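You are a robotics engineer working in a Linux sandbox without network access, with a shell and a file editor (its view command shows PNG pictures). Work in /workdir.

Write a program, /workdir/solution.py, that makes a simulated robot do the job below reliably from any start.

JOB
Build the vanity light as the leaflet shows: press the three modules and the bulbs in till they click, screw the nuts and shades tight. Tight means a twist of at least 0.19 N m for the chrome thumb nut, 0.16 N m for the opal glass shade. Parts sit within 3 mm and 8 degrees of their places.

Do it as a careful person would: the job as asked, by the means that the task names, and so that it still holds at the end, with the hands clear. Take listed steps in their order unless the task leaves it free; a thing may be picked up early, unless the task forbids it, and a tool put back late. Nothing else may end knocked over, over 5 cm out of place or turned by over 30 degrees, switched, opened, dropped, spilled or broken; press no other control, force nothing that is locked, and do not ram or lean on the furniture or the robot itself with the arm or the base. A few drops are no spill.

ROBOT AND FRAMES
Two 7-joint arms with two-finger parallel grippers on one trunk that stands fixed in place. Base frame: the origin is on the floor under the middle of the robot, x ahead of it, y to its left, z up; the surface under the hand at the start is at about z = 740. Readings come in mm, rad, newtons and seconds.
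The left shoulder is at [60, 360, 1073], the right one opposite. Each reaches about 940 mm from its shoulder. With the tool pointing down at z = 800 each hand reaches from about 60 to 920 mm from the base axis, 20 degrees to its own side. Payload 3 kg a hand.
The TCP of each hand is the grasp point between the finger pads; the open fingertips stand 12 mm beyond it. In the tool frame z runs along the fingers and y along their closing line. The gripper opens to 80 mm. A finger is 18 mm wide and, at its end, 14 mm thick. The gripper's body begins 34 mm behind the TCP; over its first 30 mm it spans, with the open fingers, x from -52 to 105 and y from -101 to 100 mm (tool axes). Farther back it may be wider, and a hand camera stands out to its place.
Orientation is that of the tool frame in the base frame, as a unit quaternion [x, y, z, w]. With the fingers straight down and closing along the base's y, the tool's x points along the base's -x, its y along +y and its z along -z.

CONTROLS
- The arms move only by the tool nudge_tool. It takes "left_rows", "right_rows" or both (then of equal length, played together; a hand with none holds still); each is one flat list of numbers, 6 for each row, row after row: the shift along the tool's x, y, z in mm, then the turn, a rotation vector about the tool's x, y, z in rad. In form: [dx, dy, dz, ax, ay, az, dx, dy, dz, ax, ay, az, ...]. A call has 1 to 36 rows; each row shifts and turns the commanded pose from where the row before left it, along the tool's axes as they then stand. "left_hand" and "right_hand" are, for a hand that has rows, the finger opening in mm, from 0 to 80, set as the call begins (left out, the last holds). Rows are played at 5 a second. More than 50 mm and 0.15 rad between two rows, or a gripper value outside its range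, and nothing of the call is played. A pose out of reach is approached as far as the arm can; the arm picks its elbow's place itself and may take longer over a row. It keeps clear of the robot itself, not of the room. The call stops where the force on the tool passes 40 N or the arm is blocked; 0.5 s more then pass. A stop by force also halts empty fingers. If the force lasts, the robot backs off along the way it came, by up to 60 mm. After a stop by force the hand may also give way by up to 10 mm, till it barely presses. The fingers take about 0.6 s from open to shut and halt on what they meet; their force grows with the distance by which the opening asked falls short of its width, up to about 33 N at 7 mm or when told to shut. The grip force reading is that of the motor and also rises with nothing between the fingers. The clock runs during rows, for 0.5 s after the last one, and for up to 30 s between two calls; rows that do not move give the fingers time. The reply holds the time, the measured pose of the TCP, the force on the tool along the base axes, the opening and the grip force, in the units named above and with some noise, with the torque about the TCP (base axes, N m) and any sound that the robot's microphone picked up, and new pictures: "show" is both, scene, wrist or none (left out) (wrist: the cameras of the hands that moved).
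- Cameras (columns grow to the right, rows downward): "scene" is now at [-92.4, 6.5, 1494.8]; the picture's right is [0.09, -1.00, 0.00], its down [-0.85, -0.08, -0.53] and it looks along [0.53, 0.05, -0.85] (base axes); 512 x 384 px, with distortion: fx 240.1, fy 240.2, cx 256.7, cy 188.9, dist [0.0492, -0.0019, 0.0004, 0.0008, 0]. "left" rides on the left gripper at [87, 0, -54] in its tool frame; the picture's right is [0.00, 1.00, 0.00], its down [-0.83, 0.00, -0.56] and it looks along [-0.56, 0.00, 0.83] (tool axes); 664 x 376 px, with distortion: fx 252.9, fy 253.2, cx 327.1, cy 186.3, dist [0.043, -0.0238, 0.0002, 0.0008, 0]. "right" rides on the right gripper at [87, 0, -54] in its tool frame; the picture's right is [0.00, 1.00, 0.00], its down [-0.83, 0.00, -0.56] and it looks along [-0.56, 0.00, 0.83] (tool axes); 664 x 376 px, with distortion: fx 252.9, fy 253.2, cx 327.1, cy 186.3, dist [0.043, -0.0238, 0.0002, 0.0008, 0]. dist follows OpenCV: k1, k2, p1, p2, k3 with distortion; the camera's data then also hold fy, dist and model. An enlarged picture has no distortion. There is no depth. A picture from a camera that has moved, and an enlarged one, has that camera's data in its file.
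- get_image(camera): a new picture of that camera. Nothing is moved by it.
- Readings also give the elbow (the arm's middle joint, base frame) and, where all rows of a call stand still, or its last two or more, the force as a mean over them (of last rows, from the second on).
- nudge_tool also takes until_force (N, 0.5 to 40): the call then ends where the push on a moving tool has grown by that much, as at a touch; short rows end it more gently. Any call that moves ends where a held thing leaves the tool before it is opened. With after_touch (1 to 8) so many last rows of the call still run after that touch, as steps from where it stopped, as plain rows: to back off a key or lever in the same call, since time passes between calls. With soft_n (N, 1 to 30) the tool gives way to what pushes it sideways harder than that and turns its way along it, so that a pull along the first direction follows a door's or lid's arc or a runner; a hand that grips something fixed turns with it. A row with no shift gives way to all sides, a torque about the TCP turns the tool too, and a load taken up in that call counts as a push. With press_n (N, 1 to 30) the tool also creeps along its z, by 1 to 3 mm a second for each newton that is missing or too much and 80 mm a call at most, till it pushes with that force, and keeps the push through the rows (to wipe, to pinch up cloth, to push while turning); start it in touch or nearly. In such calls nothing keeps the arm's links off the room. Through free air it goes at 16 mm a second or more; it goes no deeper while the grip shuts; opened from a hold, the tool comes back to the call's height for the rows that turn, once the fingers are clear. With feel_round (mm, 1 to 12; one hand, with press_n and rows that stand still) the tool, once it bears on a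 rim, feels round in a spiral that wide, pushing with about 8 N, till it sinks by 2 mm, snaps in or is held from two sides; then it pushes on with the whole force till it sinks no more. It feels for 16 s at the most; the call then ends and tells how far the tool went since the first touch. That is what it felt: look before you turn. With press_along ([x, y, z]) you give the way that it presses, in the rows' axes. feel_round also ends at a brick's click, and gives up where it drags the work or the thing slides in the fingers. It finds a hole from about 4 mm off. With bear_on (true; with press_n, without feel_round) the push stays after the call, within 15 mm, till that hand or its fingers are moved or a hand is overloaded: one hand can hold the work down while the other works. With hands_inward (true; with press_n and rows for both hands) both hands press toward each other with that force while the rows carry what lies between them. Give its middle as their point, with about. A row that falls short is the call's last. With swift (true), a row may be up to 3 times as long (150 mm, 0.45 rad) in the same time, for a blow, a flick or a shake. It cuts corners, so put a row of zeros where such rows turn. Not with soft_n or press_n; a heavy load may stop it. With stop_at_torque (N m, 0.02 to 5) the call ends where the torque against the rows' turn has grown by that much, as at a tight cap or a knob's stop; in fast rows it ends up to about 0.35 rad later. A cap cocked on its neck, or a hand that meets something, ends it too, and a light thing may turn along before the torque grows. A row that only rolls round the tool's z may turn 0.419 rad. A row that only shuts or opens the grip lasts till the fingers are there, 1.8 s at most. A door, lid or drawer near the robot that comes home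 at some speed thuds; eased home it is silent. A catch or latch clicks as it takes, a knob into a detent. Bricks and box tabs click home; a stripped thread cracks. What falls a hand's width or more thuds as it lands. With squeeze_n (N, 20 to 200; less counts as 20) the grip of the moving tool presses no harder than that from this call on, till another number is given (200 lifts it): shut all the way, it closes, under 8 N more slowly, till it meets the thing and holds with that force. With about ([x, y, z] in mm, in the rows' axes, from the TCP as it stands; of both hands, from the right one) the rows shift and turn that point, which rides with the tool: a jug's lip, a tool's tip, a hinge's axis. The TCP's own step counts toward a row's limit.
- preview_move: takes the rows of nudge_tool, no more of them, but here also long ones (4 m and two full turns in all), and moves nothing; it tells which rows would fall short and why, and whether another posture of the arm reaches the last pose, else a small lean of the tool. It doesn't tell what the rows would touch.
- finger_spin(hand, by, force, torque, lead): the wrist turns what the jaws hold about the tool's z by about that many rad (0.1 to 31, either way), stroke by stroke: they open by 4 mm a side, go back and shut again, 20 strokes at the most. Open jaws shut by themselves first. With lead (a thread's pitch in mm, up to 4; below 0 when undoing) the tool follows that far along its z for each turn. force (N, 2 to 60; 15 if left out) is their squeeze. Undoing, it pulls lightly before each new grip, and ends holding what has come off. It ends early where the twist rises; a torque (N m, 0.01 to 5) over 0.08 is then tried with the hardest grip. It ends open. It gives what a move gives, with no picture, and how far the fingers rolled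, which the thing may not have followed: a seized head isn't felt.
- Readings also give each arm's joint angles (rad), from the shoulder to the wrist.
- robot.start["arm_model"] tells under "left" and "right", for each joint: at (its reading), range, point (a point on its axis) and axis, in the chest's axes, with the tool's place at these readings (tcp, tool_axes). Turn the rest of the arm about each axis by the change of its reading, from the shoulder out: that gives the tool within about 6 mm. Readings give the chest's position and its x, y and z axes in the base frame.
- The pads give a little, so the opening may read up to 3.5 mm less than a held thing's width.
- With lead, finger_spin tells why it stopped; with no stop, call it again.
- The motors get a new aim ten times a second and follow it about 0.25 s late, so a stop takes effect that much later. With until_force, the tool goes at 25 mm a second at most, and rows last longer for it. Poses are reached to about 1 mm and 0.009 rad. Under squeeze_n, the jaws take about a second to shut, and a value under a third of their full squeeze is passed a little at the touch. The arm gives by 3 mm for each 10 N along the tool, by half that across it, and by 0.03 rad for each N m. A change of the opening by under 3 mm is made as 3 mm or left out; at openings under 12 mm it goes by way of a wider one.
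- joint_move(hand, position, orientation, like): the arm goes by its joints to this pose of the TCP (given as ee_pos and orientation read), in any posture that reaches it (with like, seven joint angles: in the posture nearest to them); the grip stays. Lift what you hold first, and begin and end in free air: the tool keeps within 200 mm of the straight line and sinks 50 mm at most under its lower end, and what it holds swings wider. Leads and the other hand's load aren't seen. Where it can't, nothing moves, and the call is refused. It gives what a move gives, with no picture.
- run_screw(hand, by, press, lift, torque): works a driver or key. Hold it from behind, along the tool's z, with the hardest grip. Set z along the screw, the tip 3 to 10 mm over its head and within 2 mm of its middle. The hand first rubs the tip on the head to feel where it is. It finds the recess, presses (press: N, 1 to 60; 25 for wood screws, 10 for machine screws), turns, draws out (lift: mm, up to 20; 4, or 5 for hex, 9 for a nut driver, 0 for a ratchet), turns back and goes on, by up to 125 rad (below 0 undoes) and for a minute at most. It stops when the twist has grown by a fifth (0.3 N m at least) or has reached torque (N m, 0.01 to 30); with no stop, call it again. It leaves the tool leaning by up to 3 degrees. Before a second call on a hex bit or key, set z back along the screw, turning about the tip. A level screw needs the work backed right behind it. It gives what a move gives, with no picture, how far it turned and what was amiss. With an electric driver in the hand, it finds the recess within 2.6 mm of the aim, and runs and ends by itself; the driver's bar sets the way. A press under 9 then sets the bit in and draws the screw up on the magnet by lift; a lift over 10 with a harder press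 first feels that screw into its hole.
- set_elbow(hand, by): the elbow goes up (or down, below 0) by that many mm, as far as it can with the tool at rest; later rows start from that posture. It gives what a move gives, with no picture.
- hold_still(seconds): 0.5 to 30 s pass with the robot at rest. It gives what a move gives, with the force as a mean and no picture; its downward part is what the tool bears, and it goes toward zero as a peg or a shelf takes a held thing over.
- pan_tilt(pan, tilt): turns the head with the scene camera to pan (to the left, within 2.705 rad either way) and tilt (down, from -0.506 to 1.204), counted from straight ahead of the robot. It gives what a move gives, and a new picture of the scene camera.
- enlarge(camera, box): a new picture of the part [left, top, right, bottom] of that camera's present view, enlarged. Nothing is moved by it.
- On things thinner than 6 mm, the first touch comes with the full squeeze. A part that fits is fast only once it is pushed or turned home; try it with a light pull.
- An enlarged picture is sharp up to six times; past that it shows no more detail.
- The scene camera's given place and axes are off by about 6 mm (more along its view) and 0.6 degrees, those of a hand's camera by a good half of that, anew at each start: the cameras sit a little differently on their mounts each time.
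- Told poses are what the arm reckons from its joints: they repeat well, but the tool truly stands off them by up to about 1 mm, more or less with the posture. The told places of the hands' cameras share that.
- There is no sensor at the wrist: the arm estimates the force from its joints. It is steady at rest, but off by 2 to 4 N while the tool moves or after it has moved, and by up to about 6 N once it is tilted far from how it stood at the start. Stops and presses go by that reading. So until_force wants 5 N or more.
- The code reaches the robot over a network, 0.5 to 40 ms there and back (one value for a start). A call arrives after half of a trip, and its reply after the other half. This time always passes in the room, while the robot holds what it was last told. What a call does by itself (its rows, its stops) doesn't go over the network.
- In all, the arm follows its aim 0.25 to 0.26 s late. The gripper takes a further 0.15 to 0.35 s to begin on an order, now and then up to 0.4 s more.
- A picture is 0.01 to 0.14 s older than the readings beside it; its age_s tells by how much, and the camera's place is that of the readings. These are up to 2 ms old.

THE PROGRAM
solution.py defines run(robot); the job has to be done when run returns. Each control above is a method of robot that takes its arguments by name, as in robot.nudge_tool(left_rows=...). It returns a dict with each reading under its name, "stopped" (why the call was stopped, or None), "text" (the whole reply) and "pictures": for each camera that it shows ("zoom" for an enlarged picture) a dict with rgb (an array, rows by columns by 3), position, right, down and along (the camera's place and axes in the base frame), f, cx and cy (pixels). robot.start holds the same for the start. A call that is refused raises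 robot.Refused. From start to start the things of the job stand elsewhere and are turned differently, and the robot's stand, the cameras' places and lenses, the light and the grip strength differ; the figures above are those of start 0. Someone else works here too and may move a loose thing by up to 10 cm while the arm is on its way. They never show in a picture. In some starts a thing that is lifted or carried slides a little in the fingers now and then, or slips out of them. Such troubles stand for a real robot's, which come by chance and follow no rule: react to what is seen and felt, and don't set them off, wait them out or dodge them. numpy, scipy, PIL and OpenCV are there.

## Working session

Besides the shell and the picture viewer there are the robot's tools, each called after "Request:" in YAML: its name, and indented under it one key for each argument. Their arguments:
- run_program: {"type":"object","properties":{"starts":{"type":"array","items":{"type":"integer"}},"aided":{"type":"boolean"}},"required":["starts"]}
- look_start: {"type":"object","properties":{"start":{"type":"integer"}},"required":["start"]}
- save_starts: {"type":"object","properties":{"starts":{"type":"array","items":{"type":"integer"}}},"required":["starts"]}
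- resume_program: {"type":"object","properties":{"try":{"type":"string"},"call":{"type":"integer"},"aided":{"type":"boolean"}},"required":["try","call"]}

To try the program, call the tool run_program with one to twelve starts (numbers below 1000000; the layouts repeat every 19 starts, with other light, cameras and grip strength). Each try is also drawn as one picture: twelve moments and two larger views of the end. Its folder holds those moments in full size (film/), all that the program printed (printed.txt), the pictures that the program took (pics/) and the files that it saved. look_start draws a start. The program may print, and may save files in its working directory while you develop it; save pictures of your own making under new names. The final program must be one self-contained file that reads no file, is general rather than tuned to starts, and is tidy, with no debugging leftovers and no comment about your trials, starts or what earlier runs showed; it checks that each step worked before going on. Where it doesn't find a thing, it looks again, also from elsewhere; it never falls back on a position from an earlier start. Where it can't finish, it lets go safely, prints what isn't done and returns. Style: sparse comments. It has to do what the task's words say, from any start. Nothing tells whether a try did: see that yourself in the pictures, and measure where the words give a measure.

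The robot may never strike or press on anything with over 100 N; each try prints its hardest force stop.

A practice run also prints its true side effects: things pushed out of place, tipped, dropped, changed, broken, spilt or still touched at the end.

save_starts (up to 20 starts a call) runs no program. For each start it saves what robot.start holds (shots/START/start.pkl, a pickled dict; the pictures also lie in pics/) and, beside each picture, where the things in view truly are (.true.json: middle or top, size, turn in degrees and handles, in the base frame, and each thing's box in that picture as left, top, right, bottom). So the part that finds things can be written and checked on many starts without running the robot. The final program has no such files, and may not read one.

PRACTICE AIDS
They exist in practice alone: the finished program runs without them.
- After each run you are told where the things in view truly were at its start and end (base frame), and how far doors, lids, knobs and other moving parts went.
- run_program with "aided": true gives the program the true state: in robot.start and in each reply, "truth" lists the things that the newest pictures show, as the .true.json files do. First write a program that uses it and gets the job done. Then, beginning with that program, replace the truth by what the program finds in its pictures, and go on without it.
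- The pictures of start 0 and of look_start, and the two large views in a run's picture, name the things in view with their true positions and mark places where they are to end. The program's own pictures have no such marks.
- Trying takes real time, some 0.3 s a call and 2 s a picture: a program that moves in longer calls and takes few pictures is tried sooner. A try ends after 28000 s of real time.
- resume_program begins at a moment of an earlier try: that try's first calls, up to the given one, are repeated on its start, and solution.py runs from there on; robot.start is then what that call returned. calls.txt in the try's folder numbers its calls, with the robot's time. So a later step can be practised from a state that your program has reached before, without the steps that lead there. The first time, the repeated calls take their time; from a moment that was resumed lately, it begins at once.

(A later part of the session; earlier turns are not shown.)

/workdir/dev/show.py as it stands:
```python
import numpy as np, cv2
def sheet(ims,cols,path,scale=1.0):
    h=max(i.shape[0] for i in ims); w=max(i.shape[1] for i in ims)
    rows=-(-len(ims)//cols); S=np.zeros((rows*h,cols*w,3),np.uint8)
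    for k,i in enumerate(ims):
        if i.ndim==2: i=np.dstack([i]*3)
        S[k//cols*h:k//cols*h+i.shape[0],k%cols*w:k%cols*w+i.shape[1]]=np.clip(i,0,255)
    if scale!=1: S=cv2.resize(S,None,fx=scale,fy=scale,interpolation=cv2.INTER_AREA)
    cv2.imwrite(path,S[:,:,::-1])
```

Request:
run_program:
  starts: [21,24,25,26,27,28,29,30,31,32,33,34]
  aided: true

```text
start 21: the program ran to its end; ended at 92 s after 75 calls; force stops 0; side effects: none; picture: runs/014_start21/film.png
truly, at the start (base frame, mm): lamp base middle [656.0, 48.0, 768.0], turned -95.0 degrees; chrome cover middle [534.0, 77.0, 755.0], turned -95.0 degrees; black seal ring middle [760.0, 122.0, 753.0], turned -86.0 degrees; black seal ring middle [765.0, 48.0, 753.0], turned -86.0 degrees; black seal ring middle [770.0, -26.0, 753.0], turned -86.0 degrees; black dimmer module middle [523.0, -197.0, 750.0], turned -179.0 degrees; red fuse carrier middle [496.0, -361.0, 748.0], turned -51.0 degrees; blue terminal block middle [817.0, -277.0, 749.0], turned -111.0 degrees; chrome thumb nut middle [793.0, -168.0, 748.0], turned 68.0 degrees; chrome thumb nut middle [590.0, 355.0, 748.0], turned 157.0 degrees; capsule bulb middle [439.0, -125.0, 748.0], turned -107.0 degrees; capsule bulb middle [588.0, -251.0, 748.0], turned -96.0 degrees; capsule bulb middle [444.0, -180.0, 748.0], turned 54.0 degrees; opal glass shade middle [688.0, 354.0, 767.0], turned -12.0 degrees; opal glass shade middle [507.0, 380.0, 767.0], turned 153.0 degrees; opal glass shade middle [845.0, 381.0, 767.0], turned -19.0 degrees
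truly, at the end (base frame, mm): lamp base middle [656.0, 48.0, 768.0], turned -95.0 degrees; chrome cover middle [534.0, 77.0, 755.0], turned -95.0 degrees; black seal ring middle [760.0, 122.0, 753.0], turned -86.0 degrees; black seal ring middle [765.0, 48.0, 753.0], turned -86.0 degrees; black seal ring middle [770.0, -26.0, 753.0], turned -86.0 degrees; black dimmer module middle [523.0, -197.0, 750.0], turned -179.0 degrees; red fuse carrier middle [496.0, -361.0, 748.0], turned -51.0 degrees; blue terminal block middle [817.0, -277.0, 749.0], turned -111.0 degrees; chrome thumb nut middle [793.0, -168.0, 748.0], turned 68.0 degrees; chrome thumb nut middle [590.0, 355.0, 748.0], turned 157.0 degrees; capsule bulb middle [439.0, -125.0, 748.0], turned -107.0 degrees; capsule bulb middle [588.0, -251.0, 748.0], turned -96.0 degrees; capsule bulb middle [444.0, -180.0, 748.0], turned 54.0 degrees; opal glass shade middle [688.0, 354.0, 767.0], turned -12.0 degrees; opal glass shade middle [507.0, 380.0, 767.0], turned 153.0 degrees; opal glass shade middle [845.0, 381.0, 767.0], turned -19.0 degrees

start 24: the program ran to its end; ended at 90 s after 75 calls; force stops 0; side effects: none; picture: runs/014_start24/film.png
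truly, at the start (base frame, mm): lamp base middle [528.0, 10.0, 768.0], turned -92.0 degrees; chrome cover middle [440.0, 0.0, 755.0], turned -90.0 degrees; black seal ring middle [702.0, 87.0, 753.0], turned -92.0 degrees; black seal ring middle [699.0, 13.0, 753.0], turned -92.0 degrees; black seal ring middle [697.0, -61.0, 753.0], turned -92.0 degrees; black dimmer module middle [447.0, -349.0, 750.0], turned -111.0 degrees; red fuse carrier middle [383.0, -132.0, 748.0], turned 95.0 degrees; blue terminal block middle [641.0, -144.0, 749.0], turned 83.0 degrees; chrome thumb nut middle [513.0, -363.0, 748.0], turned -149.0 degrees; chrome thumb nut middle [383.0, -5.0, 748.0], turned -179.0 degrees; capsule bulb middle [532.0, -414.0, 748.0], turned 0.0 degrees; capsule bulb middle [673.0, -377.0, 748.0], turned 122.0 degrees; capsule bulb middle [667.0, -227.0, 748.0], turned 26.0 degrees; opal glass shade middle [401.0, 328.0, 767.0], turned -84.0 degrees; opal glass shade middle [652.0, 206.0, 767.0], turned -164.0 degrees; opal glass shade middle [580.0, 422.0, 767.0], turned 36.0 degrees
truly, at the end (base frame, mm): lamp base middle [528.0, 10.0, 768.0], turned -92.0 degrees; chrome cover middle [440.0, 0.0, 755.0], turned -90.0 degrees; black seal ring middle [702.0, 87.0, 753.0], turned -92.0 degrees; black seal ring middle [699.0, 13.0, 753.0], turned -92.0 degrees; black seal ring middle [697.0, -61.0, 753.0], turned -92.0 degrees; black dimmer module middle [447.0, -349.0, 750.0], turned -111.0 degrees; red fuse carrier middle [383.0, -132.0, 748.0], turned 95.0 degrees; blue terminal block middle [641.0, -144.0, 749.0], turned 83.0 degrees; chrome thumb nut middle [513.0, -363.0, 748.0], turned -149.0 degrees; chrome thumb nut middle [383.0, -5.0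, 748.0], turned -179.0 degrees; capsule bulb middle [532.0, -414.0, 748.0], turned 0.0 degrees; capsule bulb middle [673.0, -377.0, 748.0], turned 122.0 degrees; capsule bulb middle [667.0, -227.0, 748.0], turned 26.0 degrees; opal glass shade middle [401.0, 328.0, 767.0], turned -84.0 degrees; opal glass shade middle [652.0, 206.0, 767.0], turned -164.0 degrees; opal glass shade middle [580.0, 422.0, 767.0], turned 36.0 degrees

start 25: the program ran to its end; ended at 92 s after 75 calls; force stops 0; side effects: none; picture: runs/014_start25/film.png
truly, at the start (base frame, mm): lamp base middle [525.0, -45.0, 768.0], turned -90.0 degrees; chrome cover middle [374.0, -81.0, 755.0], turned -88.0 degrees; black seal ring middle [609.0, -11.0, 753.0], turned -91.0 degrees; black seal ring middle [607.0, -85.0, 753.0], turned -91.0 degrees; black seal ring middle [605.0, -159.0, 753.0], turned -91.0 degrees; black dimmer module middle [429.0, -398.0, 750.0], turned -16.0 degrees; red fuse carrier middle [632.0, -406.0, 748.0], turned 55.0 degrees; blue terminal block middle [439.0, -325.0, 749.0], turned 37.0 degrees; chrome thumb nut middle [559.0, -524.0, 748.0], turned -62.0 degrees; chrome thumb nut middle [309.0, 42.0, 748.0], turned -100.0 degrees; capsule bulb middle [492.0, -352.0, 748.0], turned -85.0 degrees; capsule bulb middle [458.0, -163.0, 748.0], turned -92.0 degrees; capsule bulb middle [347.0, -452.0, 748.0], turned 66.0 degrees; opal glass shade middle [686.0, 211.0, 767.0], turned -46.0 degrees; opal glass shade middle [713.0, 311.0, 767.0], turned 178.0 degrees; opal glass shade middle [533.0, 369.0, 767.0], turned 38.0 degrees
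truly, at the end (base frame, mm): lamp base middle [525.0, -45.0, 768.0], turned -90.0 degrees; chrome cover middle [374.0, -81.0, 755.0], turned -88.0 degrees; black seal ring middle [609.0, -11.0, 753.0], turned -91.0 degrees; black seal ring middle [607.0, -85.0, 753.0], turned -91.0 degrees; black seal ring middle [605.0, -159.0, 753.0], turned -91.0 degrees; black dimmer module middle [429.0, -398.0, 750.0], turned -16.0 degrees; red fuse carrier middle [632.0, -406.0, 748.0], turned 55.0 degrees; blue terminal block middle [439.0, -325.0, 749.0], turned 37.0 degrees; chrome thumb nut middle [559.0, -524.0, 748.0], turned -62.0 degrees; chrome thumb nut middle [309.0, 42.0, 748.0], turned -100.0 degrees; capsule bulb middle [492.0, -352.0, 748.0], turned -85.0 degrees; capsule bulb middle [458.0, -163.0, 748.0], turned -92.0 degrees; capsule bulb middle [347.0, -452.0, 748.0], turned 66.0 degrees; opal glass shade middle [686.0, 211.0, 767.0], turned -46.0 degrees; opal glass shade middle [713.0, 311.0, 767.0], turned 178.0 degrees; opal glass shade middle [533.0, 369.0, 767.0], turned 38.0 degrees

start 26: the program ran to its end; ended at 95 s after 75 calls; force stops 0; side effects: none; picture: runs/014_start26/film.png
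truly, at the start (base frame, mm): lamp base middle [455.0, 50.0, 768.0], turned -90.0 degrees; chrome cover middle [314.0, 33.0, 755.0], turned 74.0 degrees; black seal ring middle [549.0, 101.0, 753.0], turned -89.0 degrees; black seal ring middle [550.0, 27.0, 753.0], turned -89.0 degrees; black seal ring middle [552.0, -47.0, 753.0], turned -89.0 degrees; black dimmer module middle [400.0, -373.0, 750.0], turned -166.0 degrees; red fuse carrier middle [404.0, -213.0, 748.0], turned -28.0 degrees; blue terminal block middle [300.0, -355.0, 749.0], turned -50.0 degrees; chrome thumb nut middle [446.0, -449.0, 748.0], turned -155.0 degrees; chrome thumb nut middle [745.0, 304.0, 748.0], turned 159.0 degrees; capsule bulb middle [463.0, -275.0, 751.0], turned -151.0 degrees; capsule bulb middle [242.0, -298.0, 748.0], turned -64.0 degrees; capsule bulb middle [365.0, -270.0, 748.0], turned -136.0 degrees; opal glass shade middle [489.0, 361.0, 767.0], turned 91.0 degrees; opal glass shade middle [280.0, 300.0, 767.0], turned 178.0 degrees; opal glass shade middle [388.0, 442.0, 767.0], turned 141.0 degrees
truly, at the end (base frame, mm): lamp base middle [455.0, 50.0, 768.0], turned -90.0 degrees; chrome cover middle [314.0, 33.0, 755.0], turned 74.0 degrees; black seal ring middle [549.0, 101.0, 753.0], turned -89.0 degrees; black seal ring middle [550.0, 27.0, 753.0], turned -89.0 degrees; black seal ring middle [552.0, -47.0, 753.0], turned -89.0 degrees; black dimmer module middle [400.0, -373.0, 750.0], turned -166.0 degrees; red fuse carrier middle [404.0, -213.0, 748.0], turned -28.0 degrees; blue terminal block middle [300.0, -355.0, 749.0], turned -50.0 degrees; chrome thumb nut middle [446.0, -449.0, 748.0], turned -155.0 degrees; chrome thumb nut middle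 [745.0, 304.0, 748.0], turned 159.0 degrees; capsule bulb middle [463.0, -275.0, 751.0], turned -151.0 degrees; capsule bulb middle [242.0, -298.0, 748.0], turned -64.0 degrees; capsule bulb middle [365.0, -270.0, 748.0], turned -136.0 degrees; opal glass shade middle [489.0, 361.0, 767.0], turned 91.0 degrees; opal glass shade middle [280.0, 300.0, 767.0], turned 178.0 degrees; opal glass shade middle [388.0, 442.0, 767.0], turned 141.0 degrees
right MISS [ 300. -355.  890.] 0 0.0 [ 321.8 -368.8  890.3] None ['row 4 (row 4: joint 4 at its end (1 is at the shoulder); short by 26.0 mm and 0.0 rad)']
right MISS [ 242. -298.  890.] 0 0.0 [ 318.8 -366.4  889.5] None ['row 1 (row 1: joint 4 at its end (1 is at the shoulder); short by 31.0 mm and 0.0 rad)']
left MISS [280. 300. 890.] 0 0.0 [290.2 219.2 909.1] None ["row 5 (row 5: the arm would meet the robot's body; short by 5.0 mm and 0.0 rad)"]
left MISS [388. 442. 890.] 0 0.0 [291.6 221.4 909.1] None ["row 1 (row 1: the arm would meet the robot's body; short by 38.0 mm and 0.0 rad)"]

start 27: the program ran to its end; ended at 95 s after 75 calls; force stops 0; side effects: none; picture: runs/014_start27/film.png
truly, at the start (base frame, mm): lamp base middle [616.0, 66.0, 768.0], turned -91.0 degrees; chrome cover middle [511.0, 88.0, 755.0], turned -91.0 degrees; black seal ring middle [702.0, 124.0, 753.0], turned -90.0 degrees; black seal ring middle [702.0, 50.0, 753.0], turned -90.0 degrees; black seal ring middle [702.0, -24.0, 753.0], turned -90.0 degrees; black dimmer module middle [453.0, -203.0, 750.0], turned 78.0 degrees; red fuse carrier middle [483.0, -279.0, 748.0], turned 168.0 degrees; blue terminal block middle [440.0, -131.0, 749.0], turned 179.0 degrees; chrome thumb nut middle [508.0, -229.0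, 748.0], turned -120.0 degrees; chrome thumb nut middle [547.0, 502.0, 748.0], turned 105.0 degrees; capsule bulb middle [743.0, -128.0, 748.0], turned -6.0 degrees; capsule bulb middle [571.0, -206.0, 748.0], turned 19.0 degrees; capsule bulb middle [618.0, -400.0, 748.0], turned 156.0 degrees; opal glass shade middle [745.0, 214.0, 767.0], turned 61.0 degrees; opal glass shade middle [670.0, 381.0, 767.0], turned 138.0 degrees; opal glass shade middle [493.0, 404.0, 767.0], turned 109.0 degrees
truly, at the end (base frame, mm): lamp base middle [616.0, 66.0, 768.0], turned -91.0 degrees; chrome cover middle [511.0, 88.0, 755.0], turned -91.0 degrees; black seal ring middle [702.0, 124.0, 753.0], turned -90.0 degrees; black seal ring middle [702.0, 50.0, 753.0], turned -90.0 degrees; black seal ring middle [702.0, -24.0, 753.0], turned -90.0 degrees; black dimmer module middle [453.0, -203.0, 750.0], turned 78.0 degrees; red fuse carrier middle [483.0, -279.0, 748.0], turned 168.0 degrees; blue terminal block middle [440.0, -131.0, 749.0], turned 179.0 degrees; chrome thumb nut middle [508.0, -229.0, 748.0], turned -120.0 degrees; chrome thumb nut middle [547.0, 502.0, 748.0], turned 105.0 degrees; capsule bulb middle [743.0, -128.0, 748.0], turned -6.0 degrees; capsule bulb middle [571.0, -206.0, 748.0], turned 19.0 degrees; capsule bulb middle [618.0, -400.0, 748.0], turned 156.0 degrees; opal glass shade middle [745.0, 214.0, 767.0], turned 61.0 degrees; opal glass shade middle [670.0, 381.0, 767.0], turned 138.0 degrees; opal glass shade middle [493.0, 404.0, 767.0], turned 109.0 degrees

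start 28: the program ran to its end; ended at 93 s after 75 calls; force stops 0; side effects: none; picture: runs/014_start28/film.png
truly, at the start (base frame, mm): lamp base middle [603.0, 117.0, 768.0], turned -91.0 degrees; chrome cover middle [513.0, 59.0, 755.0], turned -89.0 degrees; black seal ring middle [709.0, 51.0, 753.0], turned -81.0 degrees; black seal ring middle [720.0, -22.0, 753.0], turned -81.0 degrees; black seal ring middle [732.0, -95.0, 753.0], turned -81.0 degrees; black dimmer module middle [770.0, -249.0, 750.0], turned 59.0 degrees; red fuse carrier middle [423.0, -150.0, 748.0], turned 158.0 degrees; blue terminal block middle [582.0, -374.0, 749.0], turned 105.0 degrees; chrome thumb nut middle [414.0, -22.0, 748.0], turned 156.0 degrees; chrome thumb nut middle [443.0, 184.0, 748.0], turned -16.0 degrees; capsule bulb middle [420.0, -301.0, 748.0], turned -79.0 degrees; capsule bulb middle [517.0, -274.0, 748.0], turned -51.0 degrees; capsule bulb middle [473.0, -213.0, 748.0], turned -153.0 degrees; opal glass shade middle [742.0, 250.0, 767.0], turned -32.0 degrees; opal glass shade middle [722.0, 417.0, 767.0], turned 43.0 degrees; opal glass shade middle [619.0, 438.0, 767.0], turned -86.0 degrees
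truly, at the end (base frame, mm): lamp base middle [603.0, 117.0, 768.0], turned -91.0 degrees; chrome cover middle [513.0, 59.0, 755.0], turned -89.0 degrees; black seal ring middle [709.0, 51.0, 753.0], turned -81.0 degrees; black seal ring middle [720.0, -22.0, 753.0], turned -81.0 degrees; black seal ring middle [732.0, -95.0, 753.0], turned -81.0 degrees; black dimmer module middle [770.0, -249.0, 750.0], turned 59.0 degrees; red fuse carrier middle [423.0, -150.0, 748.0], turned 158.0 degrees; blue terminal block middle [582.0, -374.0, 749.0], turned 105.0 degrees; chrome thumb nut middle [414.0, -22.0, 748.0], turned 156.0 degrees; chrome thumb nut middle [443.0, 184.0, 748.0], turned -16.0 degrees; capsule bulb middle [420.0, -301.0, 748.0], turned -79.0 degrees; capsule bulb middle [517.0, -274.0, 748.0], turned -51.0 degrees; capsule bulb middle [473.0, -213.0, 748.0], turned -153.0 degrees; opal glass shade middle [742.0, 250.0, 767.0], turned -32.0 degrees; opal glass shade middle [722.0, 417.0, 767.0], turned 43.0 degrees; opal glass shade middle [619.0, 438.0, 767.0], turned -86.0 degrees

start 29: the program ran to its end; ended at 93 s after 75 calls; force stops 0; side effects: none; picture: runs/014_start29/film.png
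truly, at the start (base frame, mm): lamp base middle [670.0, -52.0, 768.0], turned -92.0 degrees; chrome cover middle [547.0, -83.0, 755.0], turned 98.0 degrees; black seal ring middle [776.0, 42.0, 753.0], turned -96.0 degrees; black seal ring middle [767.0, -32.0, 753.0], turned -96.0 degrees; black seal ring middle [759.0, -105.0, 753.0], turned -96.0 degrees; black dimmer module middle [522.0, -370.0, 750.0], turned -178.0 degrees; red fuse carrier middle [760.0, -215.0, 748.0], turned -62.0 degrees; blue terminal block middle [460.0, -290.0, 749.0], turned -88.0 degrees; chrome thumb nut middle [456.0, -169.0, 748.0], turned -58.0 degrees; chrome thumb nut middle [774.0, 259.0, 748.0], turned 24.0 degrees; capsule bulb middle [624.0, -368.0, 748.0], turned -127.0 degrees; capsule bulb middle [845.0, -368.0, 748.0], turned 165.0 degrees; capsule bulb middle [494.0, -430.0, 748.0], turned 17.0 degrees; opal glass shade middle [661.0, 382.0, 767.0], turned -15.0 degrees; opal glass shade middle [527.0, 221.0, 767.0], turned -126.0 degrees; opal glass shade middle [580.0, 420.0, 767.0], turned 177.0 degrees
truly, at the end (base frame, mm): lamp base middle [670.0, -52.0, 768.0], turned -92.0 degrees; chrome cover middle [547.0, -83.0, 755.0], turned 98.0 degrees; black seal ring middle [776.0, 42.0, 753.0], turned -96.0 degrees; black seal ring middle [767.0, -32.0, 753.0], turned -96.0 degrees; black seal ring middle [759.0, -105.0, 753.0], turned -96.0 degrees; black dimmer module middle [522.0, -370.0, 750.0], turned -178.0 degrees; red fuse carrier middle [760.0, -215.0, 748.0], turned -62.0 degrees; blue terminal block middle [460.0, -290.0, 749.0], turned -88.0 degrees; chrome thumb nut middle [456.0, -169.0, 748.0], turned -58.0 degrees; chrome thumb nut middle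 [774.0, 259.0, 748.0], turned 24.0 degrees; capsule bulb middle [624.0, -368.0, 748.0], turned -127.0 degrees; capsule bulb middle [845.0, -368.0, 748.0], turned 165.0 degrees; capsule bulb middle [494.0, -430.0, 748.0], turned 17.0 degrees; opal glass shade middle [661.0, 382.0, 767.0], turned -15.0 degrees; opal glass shade middle [527.0, 221.0, 767.0], turned -126.0 degrees; opal glass shade middle [580.0, 420.0, 767.0], turned 177.0 degrees
left MISS [670. -52. 930.] 0 0.0 [671.8 -50.4 933.3] None []

start 30: the program ran to its end; ended at 91 s after 75 calls; force stops 0; side effects: none; picture: runs/014_start30/film.png
truly, at the start (base frame, mm): lamp base middle [647.0, -58.0, 768.0], turned -89.0 degrees; chrome cover middle [558.0, -71.0, 755.0], turned -91.0 degrees; black seal ring middle [795.0, -8.0, 753.0], turned -94.0 degrees; black seal ring middle [790.0, -81.0, 753.0], turned -94.0 degrees; black seal ring middle [785.0, -155.0, 753.0], turned -94.0 degrees; black dimmer module middle [478.0, -292.0, 750.0], turned 34.0 degrees; red fuse carrier middle [638.0, -405.0, 748.0], turned -142.0 degrees; blue terminal block middle [816.0, -471.0, 749.0], turned 118.0 degrees; chrome thumb nut middle [602.0, -541.0, 748.0], turned 143.0 degrees; chrome thumb nut middle [805.0, 80.0, 748.0], turned -11.0 degrees; capsule bulb middle [740.0, -249.0, 748.0], turned 130.0 degrees; capsule bulb middle [575.0, -457.0, 748.0], turned -121.0 degrees; capsule bulb middle [489.0, -459.0, 748.0], turned 162.0 degrees; opal glass shade middle [711.0, 289.0, 767.0], turned -98.0 degrees; opal glass shade middle [529.0, 366.0, 767.0], turned -84.0 degrees; opal glass shade middle [604.0, 224.0, 767.0], turned 163.0 degrees
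truly, at the end (base frame, mm): lamp base middle [647.0, -58.0, 768.0], turned -89.0 degrees; chrome cover middle [558.0, -71.0, 755.0], turned -91.0 degrees; black seal ring middle [795.0, -8.0, 753.0], turned -94.0 degrees; black seal ring middle [790.0, -81.0, 753.0], turned -94.0 degrees; black seal ring middle [785.0, -155.0, 753.0], turned -94.0 degrees; black dimmer module middle [478.0, -292.0, 750.0], turned 34.0 degrees; red fuse carrier middle [638.0, -405.0, 748.0], turned -142.0 degrees; blue terminal block middle [816.0, -471.0, 749.0], turned 118.0 degrees; chrome thumb nut middle [602.0, -541.0, 748.0], turned 143.0 degrees; chrome thumb nut middle [805.0, 80.0, 748.0], turned -11.0 degrees; capsule bulb middle [740.0, -249.0, 748.0], turned 130.0 degrees; capsule bulb middle [575.0, -457.0, 748.0], turned -121.0 degrees; capsule bulb middle [489.0, -459.0, 748.0], turned 162.0 degrees; opal glass shade middle [711.0, 289.0, 767.0], turned -98.0 degrees; opal glass shade middle [529.0, 366.0, 767.0], turned -84.0 degrees; opal glass shade middle [604.0, 224.0, 767.0], turned 163.0 degrees

start 31: the program ran to its end; ended at 94 s after 75 calls; force stops 0; side effects: none; picture: runs/014_start31/film.png
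truly, at the start (base frame, mm): lamp base middle [546.0, 86.0, 768.0], turned -89.0 degrees; chrome cover middle [430.0, 116.0, 755.0], turned 91.0 degrees; black seal ring middle [656.0, 118.0, 753.0], turned -76.0 degrees; black seal ring middle [675.0, 47.0, 753.0], turned -76.0 degrees; black seal ring middle [693.0, -25.0, 753.0], turned -76.0 degrees; black dimmer module middle [370.0, -385.0, 750.0], turned 179.0 degrees; red fuse carrier middle [368.0, -191.0, 748.0], turned 53.0 degrees; blue terminal block middle [707.0, -421.0, 749.0], turned -99.0 degrees; chrome thumb nut middle [672.0, -105.0, 748.0], turned -167.0 degrees; chrome thumb nut middle [501.0, 340.0, 748.0], turned 146.0 degrees; capsule bulb middle [459.0, -391.0, 748.0], turned 84.0 degrees; capsule bulb middle [698.0, -275.0, 748.0], turned 38.0 degrees; capsule bulb middle [612.0, -111.0, 748.0], turned -87.0 degrees; opal glass shade middle [675.0, 447.0, 767.0], turned -126.0 degrees; opal glass shade middle [526.0, 478.0, 767.0], turned 118.0 degrees; opal glass shade middle [661.0, 242.0, 767.0], turned -45.0 degrees
truly, at the end (base frame, mm): lamp base middle [546.0, 86.0, 768.0], turned -89.0 degrees; chrome cover middle [430.0, 116.0, 755.0], turned 91.0 degrees; black seal ring middle [656.0, 118.0, 753.0], turned -76.0 degrees; black seal ring middle [675.0, 47.0, 753.0], turned -76.0 degrees; black seal ring middle [693.0, -25.0, 753.0], turned -76.0 degrees; black dimmer module middle [370.0, -385.0, 750.0], turned 179.0 degrees; red fuse carrier middle [368.0, -191.0, 748.0], turned 53.0 degrees; blue terminal block middle [707.0, -421.0, 749.0], turned -99.0 degrees; chrome thumb nut middle [672.0, -105.0, 748.0], turned -167.0 degrees; chrome thumb nut middle [501.0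, 340.0, 748.0], turned 146.0 degrees; capsule bulb middle [459.0, -391.0, 748.0], turned 84.0 degrees; capsule bulb middle [698.0, -275.0, 748.0], turned 38.0 degrees; capsule bulb middle [612.0, -111.0, 748.0], turned -87.0 degrees; opal glass shade middle [675.0, 447.0, 767.0], turned -126.0 degrees; opal glass shade middle [526.0, 478.0, 767.0], turned 118.0 degrees; opal glass shade middle [661.0, 242.0, 767.0], turned -45.0 degrees

start 32: the program ran to its end; ended at 94 s after 75 calls; force stops 0; side effects: none; picture: runs/014_start32/film.png
truly, at the start (base frame, mm): lamp base middle [516.0, 72.0, 768.0], turned -92.0 degrees; chrome cover middle [392.0, 73.0, 755.0], turned 87.0 degrees; black seal ring middle [645.0, 62.0, 753.0], turned -95.0 degrees; black seal ring middle [638.0, -12.0, 753.0], turned -95.0 degrees; black seal ring middle [632.0, -85.0, 753.0], turned -95.0 degrees; black dimmer module middle [346.0, -409.0, 750.0], turned 34.0 degrees; red fuse carrier middle [622.0, -308.0, 748.0], turned 42.0 degrees; blue terminal block middle [330.0, -271.0, 749.0], turned 36.0 degrees; chrome thumb nut middle [619.0, -170.0, 748.0], turned 50.0 degrees; chrome thumb nut middle [318.0, 191.0, 748.0], turned 116.0 degrees; capsule bulb middle [641.0, -410.0, 748.0], turned 81.0 degrees; capsule bulb middle [437.0, -402.0, 748.0], turned 48.0 degrees; capsule bulb middle [368.0, -185.0, 748.0], turned -118.0 degrees; opal glass shade middle [334.0, 354.0, 767.0], turned -79.0 degrees; opal glass shade middle [633.0, 362.0, 767.0], turned 37.0 degrees; opal glass shade middle [532.0, 499.0, 767.0], turned 34.0 degrees
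truly, at the end (base frame, mm): lamp base middle [516.0, 72.0, 768.0], turned -92.0 degrees; chrome cover middle [392.0, 73.0, 755.0], turned 87.0 degrees; black seal ring middle [645.0, 62.0, 753.0], turned -95.0 degrees; black seal ring middle [638.0, -12.0, 753.0], turned -95.0 degrees; black seal ring middle [632.0, -85.0, 753.0], turned -95.0 degrees; black dimmer module middle [346.0, -409.0, 750.0], turned 34.0 degrees; red fuse carrier middle [622.0, -308.0, 748.0], turned 42.0 degrees; blue terminal block middle [330.0, -271.0, 749.0], turned 36.0 degrees; chrome thumb nut middle [619.0, -170.0, 748.0], turned 50.0 degrees; chrome thumb nut middle [318.0, 191.0, 748.0], turned 116.0 degrees; capsule bulb middle [641.0, -410.0, 748.0], turned 81.0 degrees; capsule bulb middle [437.0, -402.0, 748.0], turned 48.0 degrees; capsule bulb middle [368.0, -185.0, 748.0], turned -118.0 degrees; opal glass shade middle [633.0, 362.0, 767.0], turned 37.0 degrees; opal glass shade middle [532.0, 499.0, 767.0], turned 34.0 degrees

start 33: the program ran to its end; ended at 89 s after 75 calls; force stops 0; side effects: none; picture: runs/014_start33/film.png
truly, at the start (base frame, mm): lamp base middle [534.0, 33.0, 768.0], turned -89.0 degrees; chrome cover middle [380.0, 199.0, 755.0], turned -94.0 degrees; black seal ring middle [638.0, 21.0, 753.0], turned -80.0 degrees; black seal ring middle [651.0, -52.0, 753.0], turned -80.0 degrees; black seal ring middle [664.0, -125.0, 753.0], turned -80.0 degrees; black dimmer module middle [404.0, -141.0, 750.0], turned -55.0 degrees; red fuse carrier middle [655.0, -363.0, 748.0], turned 57.0 degrees; blue terminal block middle [376.0, -350.0, 749.0], turned -135.0 degrees; chrome thumb nut middle [391.0,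 -58.0, 748.0], turned -55.0 degrees; chrome thumb nut middle [626.0, 300.0, 748.0], turned -49.0 degrees; capsule bulb middle [461.0, -419.0, 748.0], turned -46.0 degrees; capsule bulb middle [595.0, -230.0, 750.0], turned 18.0 degrees; capsule bulb middle [659.0, -417.0, 748.0], turned -177.0 degrees; opal glass shade middle [687.0, 206.0, 782.0], turned -91.0 degrees; opal glass shade middle [647.0, 388.0, 767.0], turned 22.0 degrees; opal glass shade middle [509.0, 377.0, 767.0], turned 50.0 degrees
truly, at the end (base frame, mm): lamp base middle [534.0, 33.0, 768.0], turned -89.0 degrees; chrome cover middle [380.0, 199.0, 755.0], turned -94.0 degrees; black seal ring middle [638.0, 21.0, 753.0], turned -80.0 degrees; black seal ring middle [651.0, -52.0, 753.0], turned -80.0 degrees; black seal ring middle [664.0, -125.0, 753.0], turned -80.0 degrees; black dimmer module middle [404.0, -141.0, 750.0], turned -55.0 degrees; red fuse carrier middle [655.0, -363.0, 748.0], turned 57.0 degrees; blue terminal block middle [376.0, -350.0, 749.0], turned -135.0 degrees; chrome thumb nut middle [391.0, -58.0, 748.0], turned -55.0 degrees; chrome thumb nut middle [626.0, 300.0, 748.0], turned -49.0 degrees; capsule bulb middle [461.0, -419.0, 748.0], turned -46.0 degrees; capsule bulb middle [595.0, -230.0, 750.0], turned 18.0 degrees; capsule bulb middle [659.0, -417.0, 748.0], turned -177.0 degrees; opal glass shade middle [687.0, 206.0, 782.0], turned -91.0 degrees; opal glass shade middle [647.0, 388.0, 767.0], turned 22.0 degrees; opal glass shade middle [509.0, 377.0, 767.0], turned 50.0 degrees

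start 34: the program ran to its end; ended at 94 s after 75 calls; force stops 0; side effects: none; picture: runs/014_start34/film.png
truly, at the start (base frame, mm): lamp base middle [548.0, 23.0, 768.0], turned -91.0 degrees; chrome cover middle [450.0, -2.0, 755.0], turned -89.0 degrees; black seal ring middle [651.0, 86.0, 753.0], turned -95.0 degrees; black seal ring middle [645.0, 13.0, 753.0], turned -95.0 degrees; black seal ring middle [638.0, -61.0, 753.0], turned -95.0 degrees; black dimmer module middle [370.0, -62.0, 750.0], turned 46.0 degrees; red fuse carrier middle [675.0, -307.0, 748.0], turned -41.0 degrees; blue terminal block middle [715.0, -214.0, 749.0], turned 104.0 degrees; chrome thumb nut middle [386.0, -315.0, 748.0], turned 37.0 degrees; chrome thumb nut middle [436.0, 273.0, 748.0], turned -177.0 degrees; capsule bulb middle [531.0, -424.0, 748.0], turned -39.0 degrees; capsule bulb middle [498.0, -263.0, 748.0], turned -149.0 degrees; capsule bulb middle [640.0, -354.0, 751.0], turned 52.0 degrees; opal glass shade middle [816.0, 284.0, 767.0], turned 68.0 degrees; opal glass shade middle [532.0, 357.0, 767.0], turned 3.0 degrees; opal glass shade middle [685.0, 217.0, 767.0], turned 128.0 degrees
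truly, at the end (base frame, mm): lamp base middle [548.0, 23.0, 768.0], turned -91.0 degrees; chrome cover middle [450.0, -2.0, 755.0], turned -89.0 degrees; black seal ring middle [651.0, 86.0, 753.0], turned -95.0 degrees; black seal ring middle [645.0, 13.0, 753.0], turned -95.0 degrees; black seal ring middle [638.0, -61.0, 753.0], turned -95.0 degrees; black dimmer module middle [370.0, -62.0, 750.0], turned 46.0 degrees; red fuse carrier middle [675.0, -307.0, 748.0], turned -41.0 degrees; blue terminal block middle [715.0, -214.0, 749.0], turned 104.0 degrees; chrome thumb nut middle [386.0, -315.0, 748.0], turned 37.0 degrees; chrome thumb nut middle [436.0, 273.0, 748.0], turned -177.0 degrees; capsule bulb middle [531.0, -424.0, 748.0], turned -39.0 degrees; capsule bulb middle [498.0, -263.0, 748.0], turned -149.0 degrees; capsule bulb middle [640.0, -354.0, 751.0], turned 52.0 degrees; opal glass shade middle [816.0, 284.0, 767.0], turned 68.0 degrees; opal glass shade middle [532.0, 357.0, 767.0], turned 3.0 degrees; opal glass shade middle [685.0, 217.0, 767.0], turned 128.0 degrees
```

```bash
cd /workdir; ls -l --time-style=full-iso runs/014_*/data.pkl runs/014_*/solution.py | awk '{print substr($7,1,8),$9}' | tr '\n' ' '
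```

```text
19:52:58 runs/014_start21/data.pkl 19:51:10 runs/014_start21/solution.py 19:53:27 runs/014_start24/data.pkl 19:51:42 runs/014_start24/solution.py 19:53:58 runs/014_start25/data.pkl 19:52:18 runs/014_start25/solution.py 19:53:00 runs/014_start26/data.pkl 19:51:08 runs/014_start26/solution.py 19:53:29 runs/014_start27/data.pkl 19:51:42 runs/014_start27/solution.py 19:53:05 runs/014_start28/data.pkl 19:51:14 runs/014_start28/solution.py 19:53:28 runs/014_start29/data.pkl 19:51:40 runs/014_start29/solution.py 19:52:56 runs/014_start30/data.pkl 19:51:07 runs/014_start30/solution.py 19:53:32 runs/014_start31/data.pkl 19:51:47 runs/014_start31/solution.py 19:54:05 runs/014_start32/data.pkl 19:52:24 runs/014_start32/solution.py 19:53:59 runs/014_start33/data.pkl 19:52:21 runs/014_start33/solution.py 19:53:59 runs/014_start34/data.pkl 19:52:19 runs/014_start34/solution.py 
```

```bash
cd /workdir/dev; cat > data.py <<'E'
import pickle,glob,re
def load(s):
    f=sorted(glob.glob(f'/workdir/runs/*_start{s}/data.pkl'))[-1]
    return pickle.load(open(f,'rb'))
STARTS=[21,24,25,26,27,28,29,30,31,32,33,34]
E
cat > v0.py <<'E'
import numpy as np, cv2
from data import *
from show import *
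np.set_printoptions(precision=2,suppress=True,linewidth=170)
def proj(c,P):
    d=np.atleast_2d(P)-c["position"]; z=d@c["along"]
    return np.c_[c["f"]*(d@c["right"])/z+c["cx"],c["f"]*(d@c["down"])/z+c["cy"]]
S={}
ims=[]
for s in STARTS:
    D=load(s); tabs=[]
    for q in D['survey']+[q for q in D['close'] if 'fine' not in q and 'side' not in q]:
        L=np.log(cv2.GaussianBlur(q['rgb'].astype(np.float32),(0,0),0.8)+4)
        a=L[...,0]-L[...,1]; b=L[...,2]-L[...,1]
        g=(a<-0.25)&(b<-0.08)&(b>-0.7)
        t=np.array([np.median(a[g]),np.median(b[g]),np.median(L[...,1][g])])
        tabs.append(t)
        F=np.dstack([a,b,L[...,1]])-t
        S.setdefault('table',[]).append(F[g][::200])
        if 'thing' in q:
            th=q['thing']; P=np.array(th['centre'],float); n=th['name'].split()[-1]
            if n=='ring': P=P+[17,0,4]
            elif n=='cover': P=P+[0,40,15]
            elif n=='shade': P=P+[0,0,10]
            u=proj(q,P)[0].astype(int)
            if 5<u[0]<658 and 5<u[1]<370: S.setdefault(n,[]).append(F[u[1]-4:u[1]+5,u[0]-4:u[0]+5].reshape(-1,3))
    tabs=np.array(tabs); print(s,tabs[[0,2]].ravel(),tabs.min(0),tabs.max(0))
    ims.append(D['survey'][5]['rgb'])
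for k,v in S.items():
    v=np.concatenate(v); print(k,[np.percentile(v[:,i],[1,10,50,90,99]) for i in range(3)])
sheet(ims,3,'/tmp/a.png',0.66)
E
python3 v0.py
```

```text
21 [-0.33 -0.22  4.48 -0.29 -0.23  4.73] [-0.34 -0.24  4.28] [-0.29 -0.21  4.73]
24 [-0.31 -0.23  4.41 -0.37 -0.2   4.44] [-0.37 -0.23  4.26] [-0.3  -0.2   4.62]
25 [-0.29 -0.25  4.61 -0.34 -0.22  4.64] [-0.34 -0.26  4.48] [-0.28 -0.21  4.8 ]
26 [-0.31 -0.23  4.65 -0.26 -0.28  4.54] [-0.33 -0.29  4.22] [-0.25 -0.23  4.66]
27 [-0.33 -0.24  4.5  -0.31 -0.22  4.53] [-0.34 -0.25  4.25] [-0.3  -0.22  4.61]
28 [-0.36 -0.2   4.59 -0.34 -0.21  4.54] [-0.37 -0.23  4.25] [-0.33 -0.2   4.66]
29 [-0.31 -0.23  4.44 -0.38 -0.19  4.73] [-0.38 -0.24  4.41] [-0.3  -0.19  4.79]
30 [-0.31 -0.23  4.47 -0.28 -0.26  4.6 ] [-0.32 -0.27  4.32] [-0.27 -0.23  4.64]
31 [-0.32 -0.21  4.63 -0.37 -0.19  4.64] [-0.38 -0.22  4.43] [-0.32 -0.19  4.69]
32 [-0.3  -0.24  4.54 -0.3  -0.22  4.67] [-0.31 -0.24  4.24] [-0.29 -0.22  4.67]
33 [-0.3  -0.24  4.6  -0.33 -0.23  4.68] [-0.34 -0.25  4.44] [-0.3  -0.23  4.68]
34 [-0.28 -0.24  4.63 -0.42 -0.14  4.65] [-0.43 -0.26  4.4 ] [-0.27 -0.14  4.65]
table [array([-0.09, -0.02,  0.  ,  0.03,  0.06]), array([-0.06, -0.02,  0.  ,  0.02,  0.04]), array([-0.64, -0.2 ,  0.  ,  0.13,  0.21])]
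ring [array([-0.01,  0.07,  0.34,  0.37,  0.52]), array([-0.11, -0.02,  0.13,  0.17,  0.21]), array([-1.75, -1.25, -1.01, -0.6 , -0.36])]
nut [array([0.31, 0.32, 0.34, 0.35, 0.36]), array([0.11, 0.12, 0.14, 0.2 , 0.24]), array([-0.14, -0.07,  0.15,  0.54,  1.02])]
block [array([-0.3 , -0.27, -0.02,  0.34,  0.35]), array([0.16, 0.17, 0.62, 0.72, 0.75]), array([-0.45, -0.35, -0.22,  0.42,  0.48])]
bulb [array([0.35, 0.36, 0.39, 0.53, 0.57]), array([-1.63, -0.88,  0.03,  0.13,  0.16]), array([0.27, 0.39, 0.54, 0.66, 0.79])]
module [array([0.28, 0.29, 0.33, 0.36, 0.39]), array([0.1 , 0.13, 0.16, 0.19, 0.21]), array([-1.14, -1.1 , -0.94,  0.13,  0.54])]
carrier [array([1.39, 1.4 , 1.44, 1.49, 1.54]), array([-0.09, -0.04, -0.  ,  0.02,  0.03]), array([-0.99, -0.93, -0.76, -0.65, -0.54])]
cover [array([0.33, 0.34, 0.35, 0.35, 0.36]), array([0.1 , 0.11, 0.12, 0.13, 0.14]), array([-0.04, -0.02, -0.  ,  0.03,  0.05])]
shade [array([0.34, 0.34, 0.35, 0.36, 0.37]), array([0.1 , 0.12, 0.13, 0.15, 0.16]), array([-0.62,  0.49,  0.58,  0.64,  0.78])]
```

View /tmp/a.png

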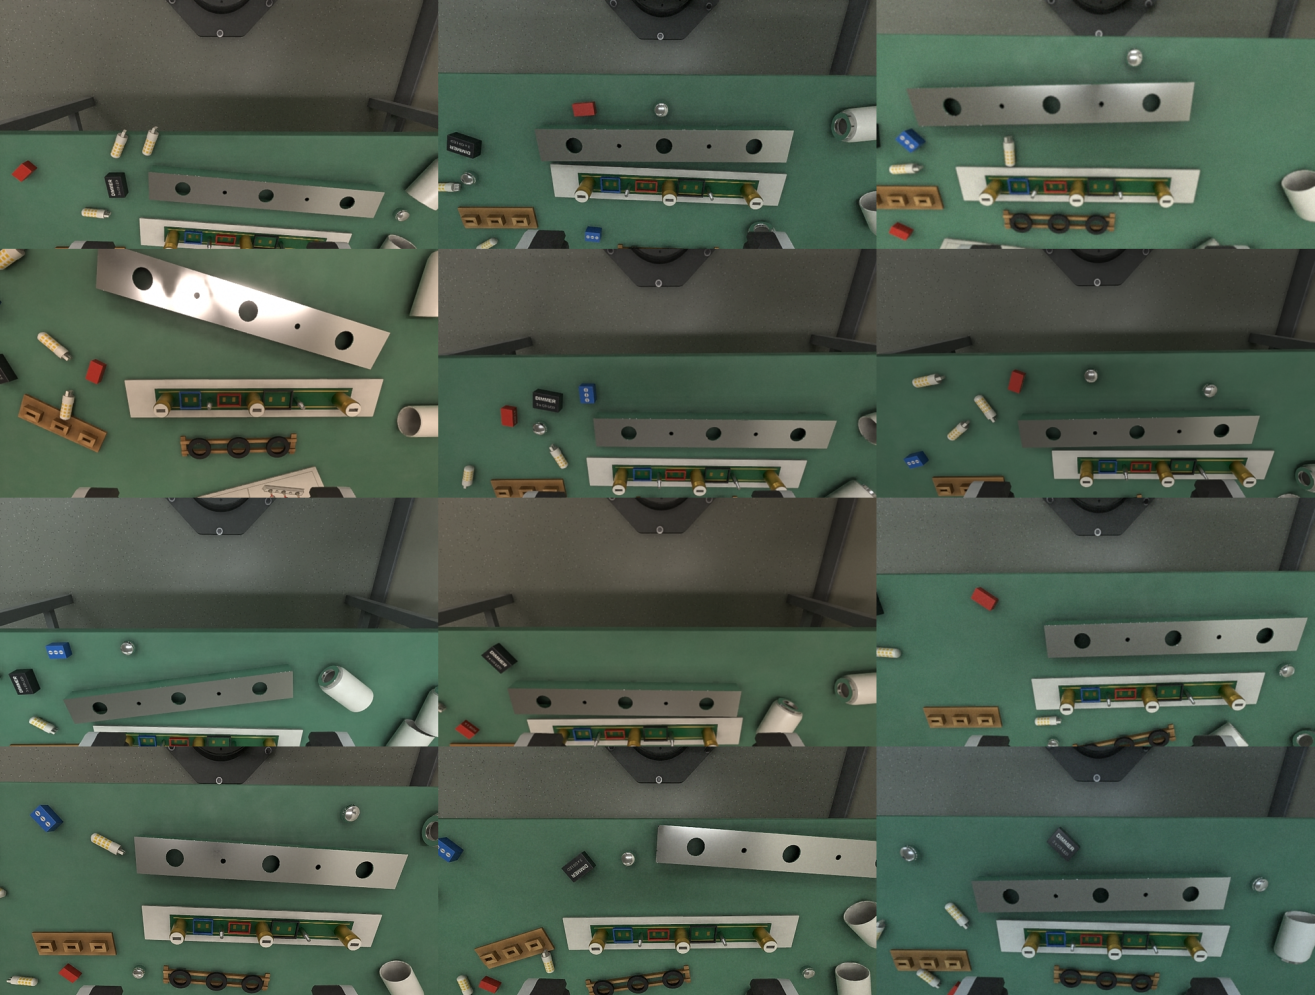

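```bash
cd /workdir/dev; python3 - <<'E'
from data import *
from show import *
ims=[]
for s in STARTS[:4]:
    D=load(s); ims+=[q['rgb'][60:316,140:524] for q in D['close'] if 'side' in q]
for n in ('nut','shade','block','module'):
    k=0
    for s in (33,34,26,29):
        D=load(s); q=[q for q in D['close'] if n in q['thing']['name']][0]
        if s==33 and n=='shade': q=[q for q in D['close'] if n in q['thing']['name'] and q['thing']['centre'][2]>775][0]
        ims.append(q['rgb'][60:316,140:524])
sheet(ims,4,'/tmp/a.png',0.85)
E
```

```text
(no output)
```

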